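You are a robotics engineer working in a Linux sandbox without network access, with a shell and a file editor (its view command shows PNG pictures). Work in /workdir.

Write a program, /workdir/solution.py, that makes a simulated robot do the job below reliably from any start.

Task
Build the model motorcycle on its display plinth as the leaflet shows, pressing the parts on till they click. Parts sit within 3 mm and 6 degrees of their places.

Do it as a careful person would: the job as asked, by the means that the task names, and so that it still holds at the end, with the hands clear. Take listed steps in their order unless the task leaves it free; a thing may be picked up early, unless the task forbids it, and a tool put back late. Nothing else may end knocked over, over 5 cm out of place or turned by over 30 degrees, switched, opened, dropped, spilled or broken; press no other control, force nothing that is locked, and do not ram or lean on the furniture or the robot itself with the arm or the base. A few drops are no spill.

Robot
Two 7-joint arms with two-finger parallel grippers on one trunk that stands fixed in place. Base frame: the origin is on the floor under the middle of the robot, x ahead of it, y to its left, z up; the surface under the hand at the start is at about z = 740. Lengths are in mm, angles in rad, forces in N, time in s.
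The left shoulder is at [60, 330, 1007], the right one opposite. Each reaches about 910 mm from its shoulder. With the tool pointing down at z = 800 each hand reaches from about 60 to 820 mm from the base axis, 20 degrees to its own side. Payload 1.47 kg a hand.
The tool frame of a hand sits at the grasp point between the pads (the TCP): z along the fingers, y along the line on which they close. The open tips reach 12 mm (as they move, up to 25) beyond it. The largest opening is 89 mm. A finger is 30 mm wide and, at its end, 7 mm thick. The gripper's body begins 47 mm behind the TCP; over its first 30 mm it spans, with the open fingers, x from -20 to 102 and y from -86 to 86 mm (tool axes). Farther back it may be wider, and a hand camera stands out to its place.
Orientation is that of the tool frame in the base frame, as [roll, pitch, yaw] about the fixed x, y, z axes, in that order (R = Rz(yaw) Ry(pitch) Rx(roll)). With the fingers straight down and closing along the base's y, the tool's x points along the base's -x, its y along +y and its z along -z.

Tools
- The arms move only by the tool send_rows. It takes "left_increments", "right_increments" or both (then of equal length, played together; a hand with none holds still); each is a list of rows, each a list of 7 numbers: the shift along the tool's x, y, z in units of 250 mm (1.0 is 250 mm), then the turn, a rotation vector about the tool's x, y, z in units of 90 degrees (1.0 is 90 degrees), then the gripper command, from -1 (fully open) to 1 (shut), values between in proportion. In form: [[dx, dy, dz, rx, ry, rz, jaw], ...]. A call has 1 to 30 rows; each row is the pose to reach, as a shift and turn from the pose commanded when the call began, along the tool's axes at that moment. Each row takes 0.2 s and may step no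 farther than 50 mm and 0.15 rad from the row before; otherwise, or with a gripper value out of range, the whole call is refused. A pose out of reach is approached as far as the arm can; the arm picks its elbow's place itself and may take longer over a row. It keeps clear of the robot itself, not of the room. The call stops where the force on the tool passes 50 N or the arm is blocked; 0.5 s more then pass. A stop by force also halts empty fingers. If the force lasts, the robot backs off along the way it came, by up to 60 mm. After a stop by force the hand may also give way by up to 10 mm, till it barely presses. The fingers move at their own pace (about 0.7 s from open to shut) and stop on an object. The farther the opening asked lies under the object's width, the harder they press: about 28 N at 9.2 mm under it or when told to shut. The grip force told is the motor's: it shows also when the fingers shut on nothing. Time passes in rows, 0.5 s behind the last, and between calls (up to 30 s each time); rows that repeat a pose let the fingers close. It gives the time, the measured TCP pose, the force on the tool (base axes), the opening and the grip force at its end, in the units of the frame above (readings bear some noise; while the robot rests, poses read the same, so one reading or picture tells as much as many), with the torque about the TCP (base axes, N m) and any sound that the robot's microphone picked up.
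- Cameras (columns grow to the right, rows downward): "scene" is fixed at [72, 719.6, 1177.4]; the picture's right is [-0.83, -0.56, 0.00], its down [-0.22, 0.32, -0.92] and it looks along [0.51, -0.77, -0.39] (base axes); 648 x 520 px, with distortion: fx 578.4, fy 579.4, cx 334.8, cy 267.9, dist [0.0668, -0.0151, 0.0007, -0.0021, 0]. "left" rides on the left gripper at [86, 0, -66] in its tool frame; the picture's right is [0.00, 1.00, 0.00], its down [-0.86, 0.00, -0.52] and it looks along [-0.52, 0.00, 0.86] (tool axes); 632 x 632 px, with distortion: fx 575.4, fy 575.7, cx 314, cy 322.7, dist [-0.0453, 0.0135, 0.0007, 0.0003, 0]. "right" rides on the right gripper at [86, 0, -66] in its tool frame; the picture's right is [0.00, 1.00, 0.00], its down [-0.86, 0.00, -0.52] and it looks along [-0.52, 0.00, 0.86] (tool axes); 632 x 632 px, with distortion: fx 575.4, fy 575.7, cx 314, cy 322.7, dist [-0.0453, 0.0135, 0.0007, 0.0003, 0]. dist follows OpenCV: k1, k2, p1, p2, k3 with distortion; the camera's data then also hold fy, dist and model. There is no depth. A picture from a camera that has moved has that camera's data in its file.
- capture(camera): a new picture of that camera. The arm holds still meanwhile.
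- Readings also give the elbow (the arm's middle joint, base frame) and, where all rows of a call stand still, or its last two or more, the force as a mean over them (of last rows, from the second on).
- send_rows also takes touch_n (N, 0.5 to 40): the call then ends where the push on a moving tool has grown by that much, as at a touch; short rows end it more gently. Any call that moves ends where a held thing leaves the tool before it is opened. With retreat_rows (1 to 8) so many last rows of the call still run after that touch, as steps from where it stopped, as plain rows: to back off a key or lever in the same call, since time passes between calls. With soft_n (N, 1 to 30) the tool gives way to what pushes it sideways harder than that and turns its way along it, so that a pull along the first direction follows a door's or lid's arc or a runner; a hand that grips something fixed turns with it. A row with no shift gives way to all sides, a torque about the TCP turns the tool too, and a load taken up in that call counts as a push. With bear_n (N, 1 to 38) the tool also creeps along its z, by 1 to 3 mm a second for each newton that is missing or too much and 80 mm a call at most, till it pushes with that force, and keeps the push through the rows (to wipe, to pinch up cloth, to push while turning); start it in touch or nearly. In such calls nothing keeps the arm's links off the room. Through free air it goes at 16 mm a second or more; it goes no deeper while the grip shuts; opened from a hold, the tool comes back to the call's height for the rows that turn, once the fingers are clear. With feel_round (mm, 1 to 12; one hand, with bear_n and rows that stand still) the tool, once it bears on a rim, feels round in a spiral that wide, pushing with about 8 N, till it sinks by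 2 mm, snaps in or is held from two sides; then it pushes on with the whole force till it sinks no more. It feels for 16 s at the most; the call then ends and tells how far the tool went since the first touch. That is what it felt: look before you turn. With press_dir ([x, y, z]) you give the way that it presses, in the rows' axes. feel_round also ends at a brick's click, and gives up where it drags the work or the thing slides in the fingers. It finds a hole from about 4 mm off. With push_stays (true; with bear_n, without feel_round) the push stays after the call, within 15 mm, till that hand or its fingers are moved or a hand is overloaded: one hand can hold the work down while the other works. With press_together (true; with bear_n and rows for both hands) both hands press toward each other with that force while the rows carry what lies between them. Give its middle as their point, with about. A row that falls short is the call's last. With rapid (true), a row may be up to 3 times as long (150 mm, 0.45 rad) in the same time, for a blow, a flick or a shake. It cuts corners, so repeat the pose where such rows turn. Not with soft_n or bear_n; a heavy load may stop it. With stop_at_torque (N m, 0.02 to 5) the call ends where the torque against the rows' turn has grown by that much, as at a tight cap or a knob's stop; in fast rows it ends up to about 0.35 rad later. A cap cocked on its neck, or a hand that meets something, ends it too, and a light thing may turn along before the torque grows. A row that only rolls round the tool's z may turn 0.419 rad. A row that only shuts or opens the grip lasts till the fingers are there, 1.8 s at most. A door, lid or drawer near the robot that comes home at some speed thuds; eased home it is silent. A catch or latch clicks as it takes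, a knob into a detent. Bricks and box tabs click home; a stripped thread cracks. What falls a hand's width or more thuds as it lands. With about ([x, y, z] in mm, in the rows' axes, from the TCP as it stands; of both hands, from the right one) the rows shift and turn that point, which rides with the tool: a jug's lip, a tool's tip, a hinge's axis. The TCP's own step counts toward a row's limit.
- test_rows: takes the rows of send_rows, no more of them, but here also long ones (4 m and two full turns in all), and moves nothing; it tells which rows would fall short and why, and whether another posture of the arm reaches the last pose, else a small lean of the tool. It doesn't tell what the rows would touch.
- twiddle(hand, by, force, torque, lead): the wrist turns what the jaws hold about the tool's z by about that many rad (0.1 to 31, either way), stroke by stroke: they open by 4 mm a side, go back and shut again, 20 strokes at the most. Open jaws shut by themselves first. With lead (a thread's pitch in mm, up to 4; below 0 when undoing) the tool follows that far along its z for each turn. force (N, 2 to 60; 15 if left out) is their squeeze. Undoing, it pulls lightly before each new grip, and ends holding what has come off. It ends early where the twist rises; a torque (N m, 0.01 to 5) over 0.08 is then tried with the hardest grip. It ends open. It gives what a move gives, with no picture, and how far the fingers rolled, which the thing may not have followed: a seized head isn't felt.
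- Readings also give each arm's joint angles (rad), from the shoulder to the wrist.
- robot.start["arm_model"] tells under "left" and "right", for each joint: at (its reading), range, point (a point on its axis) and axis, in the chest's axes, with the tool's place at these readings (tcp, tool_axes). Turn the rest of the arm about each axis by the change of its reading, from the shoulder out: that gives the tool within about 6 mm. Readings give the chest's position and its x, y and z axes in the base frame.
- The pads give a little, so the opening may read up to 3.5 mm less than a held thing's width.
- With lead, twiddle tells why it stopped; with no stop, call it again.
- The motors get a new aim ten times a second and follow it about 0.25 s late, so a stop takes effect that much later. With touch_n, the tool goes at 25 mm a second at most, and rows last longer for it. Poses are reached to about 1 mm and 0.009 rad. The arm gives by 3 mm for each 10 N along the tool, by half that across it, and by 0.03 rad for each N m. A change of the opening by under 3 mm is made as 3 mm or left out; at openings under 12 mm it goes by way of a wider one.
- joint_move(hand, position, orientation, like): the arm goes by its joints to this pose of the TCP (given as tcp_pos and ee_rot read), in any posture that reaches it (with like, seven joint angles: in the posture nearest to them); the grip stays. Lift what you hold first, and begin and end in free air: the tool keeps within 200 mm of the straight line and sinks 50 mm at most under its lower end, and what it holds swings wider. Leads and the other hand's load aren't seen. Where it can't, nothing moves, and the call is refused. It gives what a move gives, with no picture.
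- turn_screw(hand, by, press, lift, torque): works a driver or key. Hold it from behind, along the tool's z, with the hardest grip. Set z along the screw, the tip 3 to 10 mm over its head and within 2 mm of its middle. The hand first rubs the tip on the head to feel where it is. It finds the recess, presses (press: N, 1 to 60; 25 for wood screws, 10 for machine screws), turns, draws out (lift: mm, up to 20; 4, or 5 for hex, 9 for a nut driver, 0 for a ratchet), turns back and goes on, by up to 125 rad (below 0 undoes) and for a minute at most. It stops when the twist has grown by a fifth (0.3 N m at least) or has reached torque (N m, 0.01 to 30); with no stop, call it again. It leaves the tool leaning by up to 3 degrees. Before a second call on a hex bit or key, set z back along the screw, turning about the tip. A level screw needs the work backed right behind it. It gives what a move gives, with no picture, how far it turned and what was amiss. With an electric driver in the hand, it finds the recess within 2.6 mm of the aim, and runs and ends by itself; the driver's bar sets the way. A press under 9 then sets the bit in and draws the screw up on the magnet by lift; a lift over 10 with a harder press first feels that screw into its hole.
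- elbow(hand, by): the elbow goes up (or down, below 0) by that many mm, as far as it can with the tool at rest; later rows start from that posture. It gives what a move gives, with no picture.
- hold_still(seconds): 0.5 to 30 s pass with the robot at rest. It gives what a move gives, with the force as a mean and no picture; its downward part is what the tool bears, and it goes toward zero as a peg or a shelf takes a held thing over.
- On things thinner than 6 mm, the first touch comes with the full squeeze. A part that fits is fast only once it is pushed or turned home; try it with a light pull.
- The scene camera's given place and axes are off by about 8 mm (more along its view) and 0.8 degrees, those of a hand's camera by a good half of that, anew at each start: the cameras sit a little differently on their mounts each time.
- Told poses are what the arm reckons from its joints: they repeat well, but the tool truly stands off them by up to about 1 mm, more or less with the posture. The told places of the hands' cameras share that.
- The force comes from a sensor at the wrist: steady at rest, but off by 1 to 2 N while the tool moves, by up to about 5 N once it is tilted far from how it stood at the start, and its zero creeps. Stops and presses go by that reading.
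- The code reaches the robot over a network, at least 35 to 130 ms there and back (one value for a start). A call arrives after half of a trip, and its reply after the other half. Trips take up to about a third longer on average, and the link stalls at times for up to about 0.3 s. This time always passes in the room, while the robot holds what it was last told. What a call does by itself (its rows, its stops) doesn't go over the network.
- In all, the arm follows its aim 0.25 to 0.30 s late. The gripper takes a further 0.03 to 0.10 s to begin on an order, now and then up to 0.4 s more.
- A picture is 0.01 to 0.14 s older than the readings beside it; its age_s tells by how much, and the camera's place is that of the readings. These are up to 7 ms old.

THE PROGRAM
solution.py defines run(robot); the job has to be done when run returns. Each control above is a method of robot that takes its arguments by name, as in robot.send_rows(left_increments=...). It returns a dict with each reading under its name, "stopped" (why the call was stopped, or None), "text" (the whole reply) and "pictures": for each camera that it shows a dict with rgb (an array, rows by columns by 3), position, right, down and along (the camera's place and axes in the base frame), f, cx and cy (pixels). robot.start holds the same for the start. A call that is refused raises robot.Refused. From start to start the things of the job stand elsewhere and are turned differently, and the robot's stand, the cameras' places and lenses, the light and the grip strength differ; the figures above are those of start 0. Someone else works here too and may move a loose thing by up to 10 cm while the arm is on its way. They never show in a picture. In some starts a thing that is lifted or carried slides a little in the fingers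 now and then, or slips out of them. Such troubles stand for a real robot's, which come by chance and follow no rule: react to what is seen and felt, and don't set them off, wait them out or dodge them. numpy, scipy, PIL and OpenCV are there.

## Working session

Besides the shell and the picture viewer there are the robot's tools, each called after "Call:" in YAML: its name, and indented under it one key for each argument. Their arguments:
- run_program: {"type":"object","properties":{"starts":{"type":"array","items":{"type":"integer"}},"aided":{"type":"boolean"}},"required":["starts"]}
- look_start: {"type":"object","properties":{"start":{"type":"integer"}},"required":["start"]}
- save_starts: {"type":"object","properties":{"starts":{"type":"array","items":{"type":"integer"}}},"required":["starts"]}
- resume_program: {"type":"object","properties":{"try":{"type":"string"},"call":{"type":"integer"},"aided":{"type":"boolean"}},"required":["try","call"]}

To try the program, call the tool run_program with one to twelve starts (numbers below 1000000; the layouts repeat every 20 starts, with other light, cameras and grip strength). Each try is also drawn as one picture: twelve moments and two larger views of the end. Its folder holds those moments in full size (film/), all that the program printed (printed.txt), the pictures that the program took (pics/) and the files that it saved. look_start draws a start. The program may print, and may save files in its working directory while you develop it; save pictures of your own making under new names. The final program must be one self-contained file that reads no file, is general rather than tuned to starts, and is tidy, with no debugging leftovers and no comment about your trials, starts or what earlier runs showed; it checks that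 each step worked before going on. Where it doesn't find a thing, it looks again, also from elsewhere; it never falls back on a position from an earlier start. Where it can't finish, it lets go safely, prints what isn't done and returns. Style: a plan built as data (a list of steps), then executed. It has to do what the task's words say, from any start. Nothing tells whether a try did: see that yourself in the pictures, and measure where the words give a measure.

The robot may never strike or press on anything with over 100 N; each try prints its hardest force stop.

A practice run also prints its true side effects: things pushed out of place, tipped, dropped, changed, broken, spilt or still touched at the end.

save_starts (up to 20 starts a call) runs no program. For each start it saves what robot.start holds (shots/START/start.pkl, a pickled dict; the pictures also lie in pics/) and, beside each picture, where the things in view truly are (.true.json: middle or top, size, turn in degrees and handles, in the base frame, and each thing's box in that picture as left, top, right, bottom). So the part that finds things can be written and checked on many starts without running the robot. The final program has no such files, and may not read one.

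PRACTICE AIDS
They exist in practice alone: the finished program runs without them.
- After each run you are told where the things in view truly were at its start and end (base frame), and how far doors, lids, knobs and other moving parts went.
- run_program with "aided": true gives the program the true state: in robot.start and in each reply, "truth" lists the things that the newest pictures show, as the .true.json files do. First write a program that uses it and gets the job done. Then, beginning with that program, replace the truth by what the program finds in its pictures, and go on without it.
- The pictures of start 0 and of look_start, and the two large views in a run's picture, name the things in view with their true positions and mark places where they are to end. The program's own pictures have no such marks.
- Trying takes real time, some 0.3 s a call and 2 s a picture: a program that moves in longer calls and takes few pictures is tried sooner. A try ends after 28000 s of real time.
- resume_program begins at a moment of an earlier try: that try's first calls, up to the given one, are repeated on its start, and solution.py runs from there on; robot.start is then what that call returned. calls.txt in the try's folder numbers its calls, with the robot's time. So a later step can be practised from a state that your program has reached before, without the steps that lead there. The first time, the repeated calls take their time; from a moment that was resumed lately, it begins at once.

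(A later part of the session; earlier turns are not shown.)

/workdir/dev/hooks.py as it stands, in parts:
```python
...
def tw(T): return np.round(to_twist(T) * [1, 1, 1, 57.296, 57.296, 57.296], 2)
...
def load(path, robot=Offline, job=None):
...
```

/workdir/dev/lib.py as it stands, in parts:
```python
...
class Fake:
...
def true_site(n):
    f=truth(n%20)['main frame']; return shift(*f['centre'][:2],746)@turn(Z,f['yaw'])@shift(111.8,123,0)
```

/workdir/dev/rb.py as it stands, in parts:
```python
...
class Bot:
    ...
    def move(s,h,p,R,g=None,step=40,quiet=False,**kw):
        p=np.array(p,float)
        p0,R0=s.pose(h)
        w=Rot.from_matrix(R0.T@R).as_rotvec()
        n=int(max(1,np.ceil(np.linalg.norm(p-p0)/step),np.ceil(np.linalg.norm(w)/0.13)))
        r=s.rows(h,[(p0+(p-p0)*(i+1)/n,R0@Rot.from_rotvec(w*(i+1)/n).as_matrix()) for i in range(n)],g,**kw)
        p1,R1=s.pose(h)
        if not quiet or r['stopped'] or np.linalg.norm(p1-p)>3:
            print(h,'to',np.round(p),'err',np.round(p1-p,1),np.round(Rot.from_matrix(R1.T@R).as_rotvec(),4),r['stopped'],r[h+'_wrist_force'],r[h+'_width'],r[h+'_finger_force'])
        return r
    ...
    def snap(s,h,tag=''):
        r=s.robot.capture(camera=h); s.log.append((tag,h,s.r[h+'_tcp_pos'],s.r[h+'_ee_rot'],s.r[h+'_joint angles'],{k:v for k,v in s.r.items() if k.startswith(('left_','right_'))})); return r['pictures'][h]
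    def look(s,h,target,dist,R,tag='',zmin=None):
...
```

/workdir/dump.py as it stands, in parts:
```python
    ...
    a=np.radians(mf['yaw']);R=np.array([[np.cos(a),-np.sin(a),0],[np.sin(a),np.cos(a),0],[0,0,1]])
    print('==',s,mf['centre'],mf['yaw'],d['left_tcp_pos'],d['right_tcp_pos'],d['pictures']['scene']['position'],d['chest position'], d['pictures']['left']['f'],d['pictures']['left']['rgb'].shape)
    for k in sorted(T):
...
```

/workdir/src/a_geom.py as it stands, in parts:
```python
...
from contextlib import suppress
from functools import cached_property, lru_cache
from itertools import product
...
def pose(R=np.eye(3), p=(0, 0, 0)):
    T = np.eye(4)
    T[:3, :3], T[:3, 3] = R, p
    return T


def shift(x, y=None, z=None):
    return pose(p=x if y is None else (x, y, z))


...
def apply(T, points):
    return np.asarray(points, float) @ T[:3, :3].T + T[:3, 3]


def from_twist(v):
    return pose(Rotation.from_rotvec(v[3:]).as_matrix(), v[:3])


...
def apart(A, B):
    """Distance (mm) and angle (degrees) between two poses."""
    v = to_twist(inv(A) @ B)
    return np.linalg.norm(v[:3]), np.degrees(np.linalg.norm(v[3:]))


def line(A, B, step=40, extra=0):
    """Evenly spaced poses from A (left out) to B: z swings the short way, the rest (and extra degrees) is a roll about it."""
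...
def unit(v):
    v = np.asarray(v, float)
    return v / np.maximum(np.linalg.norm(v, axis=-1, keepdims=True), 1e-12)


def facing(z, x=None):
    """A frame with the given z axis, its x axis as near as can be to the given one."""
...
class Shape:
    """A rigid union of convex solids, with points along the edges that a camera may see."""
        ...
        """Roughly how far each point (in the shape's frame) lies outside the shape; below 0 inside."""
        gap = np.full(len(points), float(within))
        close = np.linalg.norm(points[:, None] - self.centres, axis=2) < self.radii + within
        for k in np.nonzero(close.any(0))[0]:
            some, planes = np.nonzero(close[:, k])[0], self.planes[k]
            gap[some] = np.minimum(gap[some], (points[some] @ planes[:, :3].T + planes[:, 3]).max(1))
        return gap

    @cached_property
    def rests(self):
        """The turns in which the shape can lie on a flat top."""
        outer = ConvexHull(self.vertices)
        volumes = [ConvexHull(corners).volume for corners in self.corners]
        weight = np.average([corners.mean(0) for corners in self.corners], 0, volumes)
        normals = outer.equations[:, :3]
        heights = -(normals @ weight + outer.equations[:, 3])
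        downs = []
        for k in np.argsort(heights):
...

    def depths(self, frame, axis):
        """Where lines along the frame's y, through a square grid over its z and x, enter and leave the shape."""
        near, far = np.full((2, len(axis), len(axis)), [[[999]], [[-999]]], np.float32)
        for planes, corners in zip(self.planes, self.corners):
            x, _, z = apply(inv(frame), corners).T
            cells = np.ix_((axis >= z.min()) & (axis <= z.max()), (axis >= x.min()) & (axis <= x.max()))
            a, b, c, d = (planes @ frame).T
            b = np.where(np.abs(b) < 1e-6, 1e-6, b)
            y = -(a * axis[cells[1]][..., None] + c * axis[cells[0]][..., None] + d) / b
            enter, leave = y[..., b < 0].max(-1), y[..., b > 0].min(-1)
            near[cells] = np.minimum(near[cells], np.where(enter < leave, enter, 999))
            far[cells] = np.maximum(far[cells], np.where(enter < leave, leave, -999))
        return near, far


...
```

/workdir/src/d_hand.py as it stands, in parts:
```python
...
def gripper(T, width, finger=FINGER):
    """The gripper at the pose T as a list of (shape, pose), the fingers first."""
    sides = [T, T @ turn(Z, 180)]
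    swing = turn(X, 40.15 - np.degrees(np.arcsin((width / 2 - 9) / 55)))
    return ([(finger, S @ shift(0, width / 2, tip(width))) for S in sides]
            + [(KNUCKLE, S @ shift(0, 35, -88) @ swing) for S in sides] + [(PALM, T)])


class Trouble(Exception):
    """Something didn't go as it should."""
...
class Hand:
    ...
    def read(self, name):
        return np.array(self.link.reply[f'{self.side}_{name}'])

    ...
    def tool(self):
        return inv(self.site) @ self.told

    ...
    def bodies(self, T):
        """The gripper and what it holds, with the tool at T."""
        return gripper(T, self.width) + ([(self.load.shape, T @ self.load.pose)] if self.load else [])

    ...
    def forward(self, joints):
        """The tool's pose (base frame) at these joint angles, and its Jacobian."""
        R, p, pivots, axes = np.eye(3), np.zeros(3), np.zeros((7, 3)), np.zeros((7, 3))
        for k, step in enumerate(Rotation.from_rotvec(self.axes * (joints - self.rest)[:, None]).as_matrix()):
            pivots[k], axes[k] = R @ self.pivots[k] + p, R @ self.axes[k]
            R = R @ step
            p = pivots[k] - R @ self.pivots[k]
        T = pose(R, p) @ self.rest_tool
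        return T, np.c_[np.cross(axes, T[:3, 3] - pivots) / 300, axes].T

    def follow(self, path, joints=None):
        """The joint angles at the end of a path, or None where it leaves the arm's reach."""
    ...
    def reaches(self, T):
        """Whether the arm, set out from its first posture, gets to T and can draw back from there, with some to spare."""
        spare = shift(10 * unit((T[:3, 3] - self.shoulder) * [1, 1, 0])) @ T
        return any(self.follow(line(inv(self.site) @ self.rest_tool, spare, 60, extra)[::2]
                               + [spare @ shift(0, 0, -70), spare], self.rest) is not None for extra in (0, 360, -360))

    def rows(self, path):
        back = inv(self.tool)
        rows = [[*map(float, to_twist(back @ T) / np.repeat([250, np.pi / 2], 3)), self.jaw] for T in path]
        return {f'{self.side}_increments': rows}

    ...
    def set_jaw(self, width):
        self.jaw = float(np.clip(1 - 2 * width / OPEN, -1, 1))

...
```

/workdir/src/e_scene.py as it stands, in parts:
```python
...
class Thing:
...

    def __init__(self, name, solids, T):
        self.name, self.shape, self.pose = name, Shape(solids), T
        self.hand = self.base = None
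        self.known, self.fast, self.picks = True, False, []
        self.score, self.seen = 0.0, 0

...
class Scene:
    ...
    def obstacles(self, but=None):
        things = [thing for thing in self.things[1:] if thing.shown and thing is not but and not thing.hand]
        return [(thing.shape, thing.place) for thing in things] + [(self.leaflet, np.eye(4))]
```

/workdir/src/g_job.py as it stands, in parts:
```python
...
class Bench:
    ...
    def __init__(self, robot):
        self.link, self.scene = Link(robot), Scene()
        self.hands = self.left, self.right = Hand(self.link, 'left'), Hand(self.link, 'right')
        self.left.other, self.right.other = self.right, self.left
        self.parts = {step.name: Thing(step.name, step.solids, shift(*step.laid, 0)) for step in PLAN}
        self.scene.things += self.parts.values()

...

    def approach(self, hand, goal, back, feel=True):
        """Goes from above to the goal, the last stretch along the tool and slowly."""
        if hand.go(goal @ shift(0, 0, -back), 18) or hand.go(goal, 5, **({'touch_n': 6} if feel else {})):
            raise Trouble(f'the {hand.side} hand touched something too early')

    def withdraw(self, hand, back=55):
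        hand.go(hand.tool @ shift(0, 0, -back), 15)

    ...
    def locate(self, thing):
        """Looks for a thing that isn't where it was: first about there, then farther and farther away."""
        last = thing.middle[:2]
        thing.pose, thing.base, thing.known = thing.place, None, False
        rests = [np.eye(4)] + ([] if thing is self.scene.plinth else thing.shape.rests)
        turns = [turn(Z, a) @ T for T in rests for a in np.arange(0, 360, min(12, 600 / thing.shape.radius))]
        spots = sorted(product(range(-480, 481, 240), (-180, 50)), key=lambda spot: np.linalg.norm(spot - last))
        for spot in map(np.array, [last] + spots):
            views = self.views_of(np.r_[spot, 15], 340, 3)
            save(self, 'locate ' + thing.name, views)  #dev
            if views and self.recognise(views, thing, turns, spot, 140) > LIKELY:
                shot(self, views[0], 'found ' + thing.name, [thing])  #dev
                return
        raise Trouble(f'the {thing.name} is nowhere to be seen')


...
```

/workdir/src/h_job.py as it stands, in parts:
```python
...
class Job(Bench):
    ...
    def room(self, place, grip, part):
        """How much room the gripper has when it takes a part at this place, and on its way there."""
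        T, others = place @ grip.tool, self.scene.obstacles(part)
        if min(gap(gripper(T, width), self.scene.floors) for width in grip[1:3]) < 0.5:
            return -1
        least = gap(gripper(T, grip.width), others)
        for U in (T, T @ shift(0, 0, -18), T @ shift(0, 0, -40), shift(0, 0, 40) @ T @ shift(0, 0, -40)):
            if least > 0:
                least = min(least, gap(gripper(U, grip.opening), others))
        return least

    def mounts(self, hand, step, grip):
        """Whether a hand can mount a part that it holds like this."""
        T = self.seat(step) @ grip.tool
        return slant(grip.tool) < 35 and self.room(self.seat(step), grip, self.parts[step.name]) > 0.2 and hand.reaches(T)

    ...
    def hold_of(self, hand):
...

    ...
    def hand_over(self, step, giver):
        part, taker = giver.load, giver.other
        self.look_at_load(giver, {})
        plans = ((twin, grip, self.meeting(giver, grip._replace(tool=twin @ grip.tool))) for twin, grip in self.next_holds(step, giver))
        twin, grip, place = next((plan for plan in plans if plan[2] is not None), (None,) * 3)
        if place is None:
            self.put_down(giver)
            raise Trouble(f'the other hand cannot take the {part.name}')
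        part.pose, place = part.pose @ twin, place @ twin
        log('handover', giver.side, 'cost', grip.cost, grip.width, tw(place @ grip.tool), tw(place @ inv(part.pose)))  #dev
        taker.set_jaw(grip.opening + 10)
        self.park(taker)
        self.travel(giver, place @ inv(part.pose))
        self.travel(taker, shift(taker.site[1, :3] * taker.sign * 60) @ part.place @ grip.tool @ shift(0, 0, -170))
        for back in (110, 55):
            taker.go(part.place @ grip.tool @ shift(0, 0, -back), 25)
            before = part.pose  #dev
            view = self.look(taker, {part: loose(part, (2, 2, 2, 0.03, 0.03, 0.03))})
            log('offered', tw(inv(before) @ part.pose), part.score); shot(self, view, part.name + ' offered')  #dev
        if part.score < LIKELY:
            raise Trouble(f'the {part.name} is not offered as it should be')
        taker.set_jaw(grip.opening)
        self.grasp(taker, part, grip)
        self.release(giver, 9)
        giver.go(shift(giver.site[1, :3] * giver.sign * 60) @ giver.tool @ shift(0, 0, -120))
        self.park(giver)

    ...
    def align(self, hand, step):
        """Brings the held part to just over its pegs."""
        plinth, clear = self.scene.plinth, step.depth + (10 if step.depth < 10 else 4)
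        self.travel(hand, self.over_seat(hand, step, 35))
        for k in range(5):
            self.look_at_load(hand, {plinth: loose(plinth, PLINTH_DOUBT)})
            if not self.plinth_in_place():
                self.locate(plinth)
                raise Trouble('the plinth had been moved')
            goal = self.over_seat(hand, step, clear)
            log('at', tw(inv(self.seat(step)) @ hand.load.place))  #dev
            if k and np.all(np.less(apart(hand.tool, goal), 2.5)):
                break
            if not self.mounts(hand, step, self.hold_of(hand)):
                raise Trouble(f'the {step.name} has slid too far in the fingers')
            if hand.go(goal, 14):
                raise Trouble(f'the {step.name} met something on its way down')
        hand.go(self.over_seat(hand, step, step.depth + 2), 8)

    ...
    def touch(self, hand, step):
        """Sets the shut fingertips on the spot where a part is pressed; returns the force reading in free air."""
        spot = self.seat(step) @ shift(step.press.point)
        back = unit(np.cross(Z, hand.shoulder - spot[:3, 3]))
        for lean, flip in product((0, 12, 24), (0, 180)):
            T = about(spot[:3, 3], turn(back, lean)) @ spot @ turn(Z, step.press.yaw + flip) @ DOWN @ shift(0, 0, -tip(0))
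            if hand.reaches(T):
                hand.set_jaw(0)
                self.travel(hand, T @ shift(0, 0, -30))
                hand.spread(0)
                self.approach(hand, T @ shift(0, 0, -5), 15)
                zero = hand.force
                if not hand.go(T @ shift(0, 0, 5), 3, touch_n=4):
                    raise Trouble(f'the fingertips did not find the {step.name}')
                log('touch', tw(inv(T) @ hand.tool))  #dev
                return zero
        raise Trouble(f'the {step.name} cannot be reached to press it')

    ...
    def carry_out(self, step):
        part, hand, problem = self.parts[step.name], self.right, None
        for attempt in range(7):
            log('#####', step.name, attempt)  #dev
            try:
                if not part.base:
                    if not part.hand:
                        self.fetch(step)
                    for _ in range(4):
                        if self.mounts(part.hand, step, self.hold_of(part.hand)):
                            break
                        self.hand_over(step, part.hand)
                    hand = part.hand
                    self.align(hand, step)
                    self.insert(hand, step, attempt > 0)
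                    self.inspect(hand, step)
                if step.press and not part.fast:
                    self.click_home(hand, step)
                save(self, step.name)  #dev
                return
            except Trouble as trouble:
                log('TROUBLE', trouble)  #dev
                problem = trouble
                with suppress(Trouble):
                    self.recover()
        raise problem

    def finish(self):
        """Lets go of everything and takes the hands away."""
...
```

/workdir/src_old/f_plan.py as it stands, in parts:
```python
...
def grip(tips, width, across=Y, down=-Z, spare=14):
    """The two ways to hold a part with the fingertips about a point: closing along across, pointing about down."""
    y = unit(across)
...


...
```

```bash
        p = job.parts[k]; p.__dict__.update(d); p.base = job.scene.plinth if p.base else None
        if p.hand: p.hand = job.hands[p.hand == 'right']
    views = []
    for d in st['views']:
        v = View(dict(st['start']['pictures'][d['side']], rgb=cv2.imdecode(d['jpg'], 1)[..., ::-1])); v.__dict__.update(d); v.hand = job.hands[d['side'] == 'right']; views.append(v)
    return job, views
E
cat > dev/build.py <<'E'
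import glob,sys
def source(): return ''.join(open(f).read() for f in sorted(glob.glob('/workdir/src/*.py')))
if __name__=='__main__':
    s=source()
    if 'final' in sys.argv: s=''.join(l for l in s.splitlines(True) if not l.rstrip().endswith('#dev')).replace('view = self.look(taker','self.look(taker').replace('view = self.look(hand, {part: loose','self.look(hand, {part: loose')
    else: s+=open('/workdir/dev/hooks.py').read()+''.join('\n'+open(f).read() for f in sys.argv[1:])
    open('/workdir/solution.py','w').write(s.rstrip()+'\n')
E
cat > dev/lib.py <<'E'
import sys,glob,time,pickle,os,json; sys.path.insert(0,'/workdir/dev')
for _f in sorted(glob.glob('/workdir/src/*.py'))+['/workdir/dev/hooks.py']: exec(compile(open(_f).read(),_f,'exec'))
import vis
DEV['out']=sys.stdout; DEV['quiet']=True
STEP={s.name:s for s in PLAN}
class Fake:
    Refused=KeyError
    def __init__(s,n): s.start=pickle.load(open(f'/workdir/shots/{n}/start.pkl','rb'))
def truth(n):
    T={}
    for f in glob.glob(f'/workdir/shots/{n}/pics/*.true.json'):
        d=json.load(open(f)); d=d if isinstance(d,list) else d.get('things',d)
        for t in d: T[t['name']]=t
    return T
def true_site(n):
    f=truth(n%20)['main frame']; return shift(*f['centre'][:2],746)@turn(Z,f['yaw'])@shift(111.8,123,0)
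E
cat > dev/t.py <<'E'
from lib import *
job=Job(Fake(1))
for h in job.hands: h.site=h.mean_site=true_site(1)
for s in PLAN:
    p=job.parts[s.name]; t=time.time(); h,g=job.choose(s); t=time.time()-t
    out=[s.name,h.side,g.cost,g.tool[:3,0],'pick',np.array([job.room(p.pose,g,p) for g in s.grips[:6]]),'seat',np.array([job.room(s.seat,g,p) for g in s.grips[:6]]),round(t,2)]
    p.pose,p.base=s.seat,job.scene.plinth
    if s.press: out+=['poke',np.array([[gap(gripper(s.seat@shift(s.press.point)@turn(Z,s.press.yaw+f)@DOWN@shift(0,0,-tip(0)-b),0),job.scene.obstacles()) for b in (0,5,20)] for f in (0,180)]).ravel()]
    t=time.time(); out+=[len(pinches(p.shape)),len(p.shape.rests),round(time.time()-t,1)]
    print(*out)
E
cd dev; python t.py
```

```text
wide wheel left 0.0 [-1.  0.  0.] pick [15 15 15 15 15 15] seat [15 15 15 15 15 15] 0.06 10276 77 0.3
frame right 0.0 [-1.  0.  0.] pick [15 15 15 15 15 15] seat [9.25 9.25 9.25 9.25 9.25 9.25] 0.04 poke [ 0.    5.   15.   -5.8  -2.6   9.03] 11419 25 0.3
engine right 0.0 [-1.  0.  0.] pick [15 15 15 15 15 15] seat [ 8.    6.98  2.85  4.04 -2.43  3.59] 0.05 poke [-1.32  3.68 11.53 -1.32  3.68 11.53] 4354 28 0.1
rear cylinder right 0.0 [-1.  0.  0.] pick [12.82 12.82 11.41 11.41 11.41 11.41] seat [ 10.8   10.8   10.8   10.8  -14.03   7.72] 0.05 4656 36 0.1
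front cylinder right 0.0 [-1.  0.  0.] pick [15 15 15 15 15 15] seat [10.15 10.15  5.66  5.66 10.8  10.8 ] 0.05 4656 36 0.1
exhaust right 0.0 [ 0.25  0.97 -0.  ] pick [15 15 15 15 15 15] seat [ 1.17  1.17  2.96  2.96 -0.7  -0.7 ] 0.06 poke [-0.    4.99  5.3  -0.    4.99  5.3 ] 7816 35 0.2
backbone right 0.0 [-1.  0.  0.] pick [ 4.06  4.06  4.46  4.46 -3.   -3.  ] seat [6.91 6.91 5.3  5.3  7.86 7.86] 0.04 poke [ 0.  5. 14.  0.  5. 14.] 6924 30 0.2
fender left 0.0 [-1.  0.  0.] pick [15 15 15 15 15 15] seat [3.45 3.45 3.45 3.45 3.45 3.45] 0.06 poke [-0.2   2.55  9.5  -0.2   2.55  9.5 ] 2797 24 0.1
saddle left 0.0 [-1.  0.  0.] pick [ 4.69  4.69 -1.   -1.   -1.   -1.  ] seat [10.8  10.8   9.32  9.32  8.4   8.4 ] 0.06 poke [-0.  5. 15. -0.  5. 15.] 5706 34 0.1
tank right 0.0 [-1.  0.  0.] pick [15 15 -1 -1 -1 -1] seat [15 15 15 15 15 15] 0.04 poke [ 0.  5. 15.  0.  5. 15.] 3168 28 0.1
narrow wheel right 0.0 [-1.  0.  0.] pick [12.3  12.3  12.3  12.3  10.79 10.79] seat [10.96 15.   15.   15.   -8.3  10.18] 0.04 10452 73 0.3
fork right 0.0 [-1.  0.  0.] pick [15 15 15 15 15 15] seat [8.79 8.79 8.95 8.95 9.4  9.4 ] 0.03 poke [-0.02  3.6  14.   -0.02  3.6  14.  ] 5264 18 0.2
lamp right 0.0 [-1.  0.  0.] pick [10. 10.  9.  9.  9.  9.] seat [4.98 4.98 6.62 6.62 4.26 4.26] 0.03 poke [-0.05  4.95 15.   -0.05  4.95 15.  ] 3169 22 0.1
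handlebar right 0.0 [0. 1. 0.] pick [1.5 1.5 0.2 0.2 0.2 0.2] seat [ 1.36  1.36 -2.46 -2.46 -2.46 -2.46] 0.04 poke [ 0.  5. 15.  0.  5. 15.] 1394 23 0.1
right pannier left 0.0 [ 0. -1.  0.] pick [15.   15.   14.28 14.28 15.   15.  ] seat [ 2.85  2.85 -0.05 -0.05  3.04  3.04] 0.04 8869 56 0.2
left pannier left 0.0 [0. 1. 0.] pick [15 15 15 15 15 15] seat [ 2.85  2.85 -0.05 -0.05  3.04  3.04] 0.06 8869 56 0.2
pillion pad left 0.0 [-1.  0.  0.] pick [15 15 -1 -1 -1 -1] seat [4.78 4.78 5.02 5.02 1.8  1.8 ] 0.06 5844 58 0.2
```

```bash
cd /workdir; cat > dev/ed.py <<'E'
def ed(f,*pairs):
    p='/workdir/src/'+f+'.py' if '/' not in f else f; s=open(p).read()
    for a,b in zip(pairs[::2],pairs[1::2]):
        if isinstance(a,tuple):
            i=s.index(a[0]); j=s.index(a[1],i+1) if a[1] else len(s); s=s[:i]+b+s[j:]
        else:
            assert s.count(a)==1,(s.count(a),a); s=s.replace(a,b)
    open(p,'w').write(s)
E
cd dev; python - <<'E'
from ed import ed
ed('a_geom',('    @cached_property\n    def rests','    def depths'),'''    def rests(self, twins):
        """The turns in which the shape can lie on a flat top; twins are those that leave it the same."""
        outer = ConvexHull(self.vertices)
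        volumes = [ConvexHull(corners).volume for corners in self.corners]
        spokes = self.vertices[outer.vertices] - np.average([corners.mean(0) for corners in self.corners], 0, volumes)
        downs = []
        for down in sorted(outer.equations[:, :3], key=lambda down: (spokes @ down).max()):
            rocked = unit(apply(facing(down), [(0.1 * np.cos(a), 0.1 * np.sin(a), 1) for a in np.arange(12) * np.pi / 6]))
            if ((spokes @ down).max() < (spokes @ rocked.T).max(0).min() + 0.15
                    and all(twin[:3, :3] @ down @ other < 0.97 for other in downs for twin in twins)):
                downs.append(down)
        return [DOWN @ inv(facing(down)) for down in downs]

''','cached_property, lru_cache','lru_cache')
ed('e_scene','def __init__(self, name, solids, T):\n        self.name, self.shape, self.pose = name, Shape(solids), T','def __init__(self, name, solids, T, twins=()):\n        self.name, self.shape, self.pose, self.twins = name, Shape(solids), T, twins')
ed('g_job','shift(*step.laid, 0)) for step','shift(*step.laid, 0), step.twins) for step','thing.shape.rests)','thing.shape.rests(thing.twins))',
('    def approach','    def withdraw'),'''    def approach(self, hand, goal, back):
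        """Goes from above to the goal, the last stretch along the tool and feeling its way."""
        if hand.go(goal @ shift(0, 0, -back), 18) or hand.go(goal, 5, touch_n=6) and apart(hand.tool, goal)[0] > 2.5:
            raise Trouble(f'the {hand.side} hand touched something too early')

''')
ed('h_job','            return -1\n','            return -9\n','if least > 0:','if least > -2:','self.parts[step.name]) > 0.2 and','self.parts[step.name]) > least and',
'def mounts(self, hand, step, grip):','def mounts(self, hand, step, grip, least=0.5):',
'if not self.mounts(hand, step, self.hold_of(hand)):','if not self.mounts(hand, step, self.hold_of(hand), -1.5):',
'if self.mounts(part.hand, step, self.hold_of(part.hand)):','if self.mounts(part.hand, step, self.hold_of(part.hand), -1.5):',
'            if hand.reaches(T):\n                hand.set_jaw(0)','            if gap(gripper(T @ shift(0, 0, -6), 0), self.scene.obstacles()) > 1 and hand.reaches(T):\n                hand.set_jaw(0)')
E
cat > mock.py <<'E'
from lib import *
class Mock:
    """kinematics only: checks rows, reach and collisions"""
    class Refused(Exception): pass
    def __init__(s,n):
        s.start=Fake(n).start; s.r=dict(s.start); s.t=0; s.worst=[]
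    def setup(s,job): s.job=job
    def put(s,h,T,q): s.r.update({h.side+'_tcp_pos':T[:3,3],h.side+'_ee_rot':Rotation.from_matrix(T[:3,:3]).as_euler('xyz'),h.side+'_joint angles':q})
    def send_rows(s,**kw):
        job=s.job; s.r=dict(s.r,stopped=None); s.r.pop('heard',0)
        for h in job.hands:
            rows=kw.get(h.side+'_increments')
            if not rows: continue
            assert len(rows)<=30; P=T0=h.told; q=h.read('joint angles')
            for row in rows:
                T=T0@from_twist(np.array(row[:6])*np.repeat([250,np.pi/2],3)); d,a=apart(P,T); assert d<=50 and a<=8.59,(d,a); P=T
                q2=h.follow([inv(h.site)@T],q)
                if q2 is None: print('  !! short',h.side,tw(inv(h.site)@T)); break
                q=q2; s.put(h,T,q); U=inv(h.site)@T
                s.t+=max(0.2,d/25) if 'touch_n' in kw else 0.2
                if d>6:
                    ob=job.scene.obstacles()+job.scene.floors+gripper(h.other.tool,h.other.width)
                    g=gap(h.bodies(U),ob+(h.other.bodies(h.other.tool)[5:] if h.other.load is not h.load else []))
                    if g<0.5: print('  !! gap',round(g,1),h.side,tw(U),'step',round(d))
            w=(1-rows[-1][6])*OPEN/2
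            if w<1: w=h.width if h.load else getattr(s,'expect',0)
            s.r[h.side+'_width']=w; s.r[h.side+'_finger_force']=28
            if kw.get('touch_n')==4: s.r['stopped']='touch'
        s.t+=0.6; s.r['clock']=s.t; return s.r
    def joint_move(s,hand,position,orientation,like=None):
        h=s.job.hands[hand=='right']; T=pose(Rotation.from_euler('xyz',orientation).as_matrix(),position)
        for e in (0,360,-360):
            q=h.follow([inv(h.site)@U for U in line(h.rest_tool,T,40,e)],h.rest)
            if q is not None: s.r=dict(s.r,stopped=None); s.put(h,T,q); return s.r
        raise s.Refused('no')
class MJob(Job):
    def look(s,hand,free,levels=0):
        for t in s.scene.things: t.score,t.seen=0.8,100
    def press(s,hand,down,zero,limit):
        if limit>20: s.link.sounds.append('snap'); return ['snap']
        return []
    def grasp(s,hand,part,grip):
        s.link.robot.expect=grip.width; Job.grasp(s,hand,part,grip); s.link.robot.expect=0
    def release(s,hand,*a):
        if hand.load.hand is hand: hand.go(hand.tool@shift(0,0,-3))
        return Job.release(s,hand,*a)
KEEP=('TROUBLE','handover','swing')
import lib
def qlog(*a):
    if a[0] in KEEP: print('   ',*a)
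lib.log=qlog
def make(n):
    m=Mock(n); job=MJob(m); m.setup(job)
    for h in job.hands: h.site=h.mean_site=true_site(n)
    return m,job
if __name__=='__main__':
  for n in map(int,sys.argv[1:]):
    m,job=make(n); t=time.time(); print('layout',n,tw(true_site(n))[[0,1,5]])
    for s in PLAN:
        t0=m.t
        try: job.carry_out(s)
        except Trouble as e: print('FAILED',s.name,e); break
        if m.t-t0>45: print('   ^',s.name,round(m.t-t0))
    job.finish(); print('  time',round(m.t),'cpu',round(time.time()-t))
E
python mock.py 1 0 2 3 4 5 2>&1 | cut -c1-200 | head -70
```

```text
layout 1 [ 560.5  -114.95  -86.  ]
   ^ fork 46
   ^ lamp 47
   ^ handlebar 47
  time 416 cpu 7
layout 0 [655.01   2.67 -84.  ]
Traceback (most recent call last):
  File "/workdir/dev/mock.py", line 61, in <module>
    try: job.carry_out(s)
         ~~~~~~~~~~~~~^^^
  File "/workdir/src/h_job.py", line 329, in carry_out
    self.fetch(step)
    ~~~~~~~~~~^^^^^^
  File "/workdir/src/h_job.py", line 74, in fetch
    hand, grip = self.choose(step)
                 ~~~~~~~~~~~^^^^^^
  File "/workdir/src/h_job.py", line 51, in choose
    if self.room(part.pose, grip, part) > 2 and clear_of(part.shape, grip):
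                                                ^^^^^^^^
NameError: name 'clear_of' is not defined
```

```bash
cd /workdir && wc -l src/* dev/*.py && cat src/a_geom.py
```

```text
   282 src/a_geom.py
   107 src/b_models.py
    82 src/c_view.py
   177 src/d_hand.py
   199 src/e_scene.py
    65 src/f_plan.py
   199 src/g_job.py
   369 src/h_job.py
    34 dev/ba0.py
     7 dev/build.py
    41 dev/dbg.py
     8 dev/ed.py
    76 dev/exp.py
    44 dev/fit.py
    64 dev/fit1.py
    32 dev/fitf.py
    12 dev/g.py
    60 dev/hooks.py
    16 dev/lib.py
    33 dev/meas.py
    64 dev/mock.py
    47 dev/rb.py
    10 dev/t.py
    11 dev/t2.py
    44 dev/vis.py
  2083 total
import re
from collections import namedtuple
from contextlib import suppress
from functools import lru_cache
from itertools import product

import cv2
import numpy as np
from scipy.spatial import ConvexHull
from scipy.spatial.transform import Rotation

# ---------------------------------------------------------------- poses (4 x 4, mm)

X, Y, Z = np.eye(3)


def pose(R=np.eye(3), p=(0, 0, 0)):
    T = np.eye(4)
    T[:3, :3], T[:3, 3] = R, p
    return T


def shift(x, y=None, z=None):
    return pose(p=x if y is None else (x, y, z))


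def turn(axis, degrees):
    return pose(Rotation.from_rotvec(np.asarray(axis, float) * np.radians(degrees)).as_matrix())


def inv(T):
    return pose(T[:3, :3].T, -T[:3, :3].T @ T[:3, 3])


def apply(T, points):
    return np.asarray(points, float) @ T[:3, :3].T + T[:3, 3]


def from_twist(v):
    return pose(Rotation.from_rotvec(v[3:]).as_matrix(), v[:3])


def to_twist(T):
    return np.r_[T[:3, 3], Rotation.from_matrix(T[:3, :3]).as_rotvec()]


def apart(A, B):
    """Distance (mm) and angle (degrees) between two poses."""
    v = to_twist(inv(A) @ B)
    return np.linalg.norm(v[:3]), np.degrees(np.linalg.norm(v[3:]))


def line(A, B, step=40, extra=0):
    """Evenly spaced poses from A (left out) to B: z swings the short way, the rest (and extra degrees) is a roll about it."""
    axis = np.cross(A[:3, 2], B[:3, 2])
    swing = np.degrees(np.arctan2(np.linalg.norm(axis), A[:3, 2] @ B[:3, 2]))
    roll = np.degrees(to_twist(inv(turn(unit(axis), swing) @ A) @ B)[5]) + extra
    n = int(np.ceil(max(1, apart(A, B)[0] / step, np.hypot(swing, roll) / 8)))
    return [pose((turn(unit(axis), t * swing) @ A @ turn(Z, t * roll))[:3, :3], (A + t * (B - A))[:3, 3])
            for t in np.linspace(0, 1, n + 1)[1:]]


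def about(point, T):
    return shift(point) @ T @ inv(shift(point))


def slant(T):
    """How far (degrees) the z axis is from pointing straight down."""
    return np.degrees(np.arccos(np.clip(-T[..., 2, 2], -1, 1)))


def unit(v):
    v = np.asarray(v, float)
    return v / np.maximum(np.linalg.norm(v, axis=-1, keepdims=True), 1e-12)


def facing(z, x=None):
    """A frame with the given z axis, its x axis as near as can be to the given one."""
    z = unit(z)
    if x is None or np.linalg.norm(np.cross(z, x)) < 1e-3:
        x = X if abs(z[0]) < 0.9 else Y
    y = unit(np.cross(z, x))
    return pose(np.c_[np.cross(y, z), y, z])


DOWN = facing(-Z, -X)


# ---------------------------------------------------------------- solids: lists of (paint, corners of a convex body)

def hull(paint, points):
    return [(paint, np.array(points, float))]


def outline(x0, x1, y0, y1, r):
    """Corners of a rectangle that is rounded with radius r."""
    if not r:
        return [(x0, y0), (x1, y0), (x1, y1), (x0, y1)]
    centres = [(x1 - r, y1 - r), (x0 + r, y1 - r), (x0 + r, y0 + r), (x1 - r, y0 + r)]
    return [(x + r * np.cos(a), y + r * np.sin(a)) for k, (x, y) in enumerate(centres)
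            for a in np.radians(90 * k + np.array([0, 30, 60, 90]))]


def box(paint, x0, x1, y0, y1, z0, z1, r=0):
    return hull(paint, [(x, y, z) for x, y in outline(x0, x1, y0, y1, r) for z in (z0, z1)])


def slab(paint, x0, x1, half, z0, z1, r=0):
    return box(paint, x0, x1, -half, half, z0, z1, r)


def cushion(paint, x0, x1, half, z0, z1, r, top, foot):
    """A slab whose upper and lower edges are rounded as well."""
    levels = [(z0, foot), (z0 + 0.3 * foot, 0.3 * foot), (z0 + foot, 0)]
    levels += [(z1 - top * (1 - np.sin(a)), top * (1 - np.cos(a))) for a in np.radians([0, 30, 60, 90])]
    return hull(paint, [(x, y, z) for z, d in levels
                        for x, y in outline(x0 + d, x1 - d, d - half, half - d, max(r - d, 0.3))])


def lathe(paint, base, axis, profile, n=16):
    """A round body; profile lists (distance along the axis, radius)."""
    w = unit(axis)
    u = unit(np.cross(w, Y if abs(w[1]) < 0.9 else Z))
    a = np.arange(n) * 2 * np.pi / n
    ring = np.outer(np.cos(a), u) + np.outer(np.sin(a), np.cross(w, u))
    return hull(paint, np.vstack([np.asarray(base) + h * w + r * ring for h, r in profile]))


def tube(paint, r, *path):
    path = np.array(path, float)
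    return [s for a, b in zip(path, path[1:])
            for s in lathe(paint, a, b - a, [(0, r), (np.linalg.norm(b - a), r)], 12)]


def peg(paint, base, r, h, axis=Z):
    return lathe(paint, base, axis, [(0, r), (h - 1.1 * r, r), (h, 0.45 * r)], 12)


def hole(x, y, z, r):
    return lathe('hole', (x, y, z), Z, [(-0.02, r), (0.02, r)], 12)


def prism(paint, y0, y1, *section):
    return hull(paint, [(x, y, z) for x, z in section for y in (y0, y1)])


def arch(paint, x, z, first, last, section, n):
    """A mudguard round the axis at x, z between two angles; section lists (half width, radius)."""
    a = np.radians(np.linspace(first, last, n + 1))
    return [s for ends in zip(a, a[1:]) for s in
            hull(paint, [(x + r * np.cos(t), k * y, z + r * np.sin(t)) for t in ends for y, r in section for k in (1, -1)])]


def moved(solids, T):
    return [(paint, apply(T, points)) for paint, points in solids]


def pair(solids):
    return solids + [(paint, points * [1, -1, 1]) for paint, points in solids]


def ends(solids):
    return solids + [(paint, points * [-1, 1, 1]) for paint, points in solids]


class Shape:
    """A rigid union of convex solids, with points along the edges that a camera may see."""

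    def __init__(self, solids):
        self.paints = [paint for paint, _ in solids]
        self.corners = [points for _, points in solids]
        self.planes, rows, first = [], [], 0
        for k, points in enumerate(self.corners):
            exact = ConvexHull(points)
            self.planes.append(np.unique(np.round(exact.equations, 4), axis=0))
            for f, (corners, others) in enumerate(zip(exact.simplices, exact.neighbors)):
                for c, g in enumerate(others):
                    n, m = exact.equations[f, :3], exact.equations[g, :3]
                    if g > f and n @ m < 0.9999:
                        i, j = np.delete(corners, c)
                        rows.append((k, first + i, first + j, *n, *m))
            first += len(points)
        rows = np.array(rows)
        self.vertices = V = np.vstack(self.corners)
        self.centres = np.array([(c.min(0) + c.max(0)) / 2 for c in self.corners])
        self.radii = np.array([np.linalg.norm(c - m, axis=1).max() for c, m in zip(self.corners, self.centres)])
        self.low, self.high = V.min(0), V.max(0)
        self.middle = (self.low + self.high) / 2
        self.radius = np.linalg.norm(V - self.middle, axis=1).max()
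        i, j = rows[:, 1].astype(int), rows[:, 2].astype(int)
        length = np.linalg.norm(V[j] - V[i], axis=1)
        count = np.ceil(length / max(0.8, self.radius / 200)).astype(int)
        edge = np.repeat(np.arange(len(rows)), count)
        t = (np.concatenate([np.arange(c) for c in count]) + 0.5) / count[edge]
        points = V[i[edge]] + t[:, None] * (V[j] - V[i])[edge]
        solid = rows[edge, 0].astype(int)
        keep = np.ones(len(points), bool)
        paints = np.array(self.paints)[solid]
        for k, planes in enumerate(self.planes):
            near = np.nonzero((np.linalg.norm(points - self.centres[k], axis=1) < self.radii[k] + 1) & (solid != k))[0]
            depth = (points[near] @ planes[:, :3].T + planes[:, 3]).max(1)
            keep[near[depth < np.where(paints[near] == self.paints[k], 0.1, -0.2)]] = False
        edge = edge[keep]
        self.points, self.paint, self.solid = points[keep], paints[keep], solid[keep]
        self.blend = i[edge], j[edge], t[keep]  #dev
        self.cloud = np.vstack([V, self.points])
        self.cloud = self.cloud[np.unique(np.round(self.cloud / 2), axis=0, return_index=True)[1]]
        self.step = (length / count)[edge]
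        self.tangent = unit(V[j] - V[i])[edge]
        self.face, self.other_face = rows[edge, 3:6], rows[edge, 6:9]
        self.crease = (self.face * self.other_face).sum(1) < 0.45

    def hides(self, eye, points):
        """Which points lie behind this shape as seen from the eye (all in the shape's frame)."""
        hidden = np.zeros(len(points), bool)
        rays = points - eye
        reach = np.linalg.norm(rays, axis=1)
        rays = rays / reach[:, None]
        to = self.centres - eye
        along = rays @ to.T
        close = ((to ** 2).sum(1) - along ** 2 < self.radii ** 2) & (along - self.radii < reach[:, None])
        for k in np.nonzero(close.any(0))[0]:
            some = np.nonzero(close[:, k] & ~hidden)[0]
            planes = self.planes[k]
            a = planes[:, :3] @ eye + planes[:, 3] + 0.15
            b = points[some] @ planes[:, :3].T + planes[:, 3] + 0.15
            t = a / np.where(np.abs(a - b) < 1e-9, 1e-9, a - b)
            enter = np.where(a > 0, np.where(b < 0, t, 2), 0).max(1)
            leave = np.where((a <= 0) & (b > 0), t, 1).min(1)
            hidden[some[enter < leave]] = True
        return hidden

    def clearance(self, points, within=30):
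        """Roughly how far each point (in the shape's frame) lies outside the shape; below 0 inside."""
        gap = np.full(len(points), float(within))
        close = np.linalg.norm(points[:, None] - self.centres, axis=2) < self.radii + within
        for k in np.nonzero(close.any(0))[0]:
            some, planes = np.nonzero(close[:, k])[0], self.planes[k]
            gap[some] = np.minimum(gap[some], (points[some] @ planes[:, :3].T + planes[:, 3]).max(1))
        return gap

    def rests(self, twins):
        """The turns in which the shape can lie on a flat top; twins are those that leave it the same."""
        outer = ConvexHull(self.vertices)
        volumes = [ConvexHull(corners).volume for corners in self.corners]
        spokes = self.vertices[outer.vertices] - np.average([corners.mean(0) for corners in self.corners], 0, volumes)
        downs = []
        for down in sorted(outer.equations[:, :3], key=lambda down: (spokes @ down).max()):
            rocked = unit(apply(facing(down), [(0.1 * np.cos(a), 0.1 * np.sin(a), 1) for a in np.arange(12) * np.pi / 6]))
            if ((spokes @ down).max() < (spokes @ rocked.T).max(0).min() + 0.15
                    and all(twin[:3, :3] @ down @ other < 0.97 for other in downs for twin in twins)):
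                downs.append(down)
        return [DOWN @ inv(facing(down)) for down in downs]

    def depths(self, frame, axis):
        """Where lines along the frame's y, through a square grid over its z and x, enter and leave the shape."""
        near, far = np.full((2, len(axis), len(axis)), [[[999]], [[-999]]], np.float32)
        for planes, corners in zip(self.planes, self.corners):
            x, _, z = apply(inv(frame), corners).T
            cells = np.ix_((axis >= z.min()) & (axis <= z.max()), (axis >= x.min()) & (axis <= x.max()))
            a, b, c, d = (planes @ frame).T
            b = np.where(np.abs(b) < 1e-6, 1e-6, b)
            y = -(a * axis[cells[1]][..., None] + c * axis[cells[0]][..., None] + d) / b
            enter, leave = y[..., b < 0].max(-1), y[..., b > 0].min(-1)
            near[cells] = np.minimum(near[cells], np.where(enter < leave, enter, 999))
            far[cells] = np.maximum(far[cells], np.where(enter < leave, leave, -999))
        return near, far


def gap(some, others, within=15):
    """The least distance between two lists of (shape, pose); below 0 where they overlap."""
    least = within
    for a, A in some:
        for b, B in others:
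            if np.linalg.norm(apply(A, a.middle) - apply(B, b.middle)) < a.radius + b.radius + within:
                for body, points in ((a, apply(inv(A) @ B, b.cloud)), (b, apply(inv(B) @ A, a.cloud))):
                    points = points[((points > body.low - within) & (points < body.high + within)).all(1)]
                    if len(points):
                        least = min(least, body.clearance(points, within).min())
    return least
```

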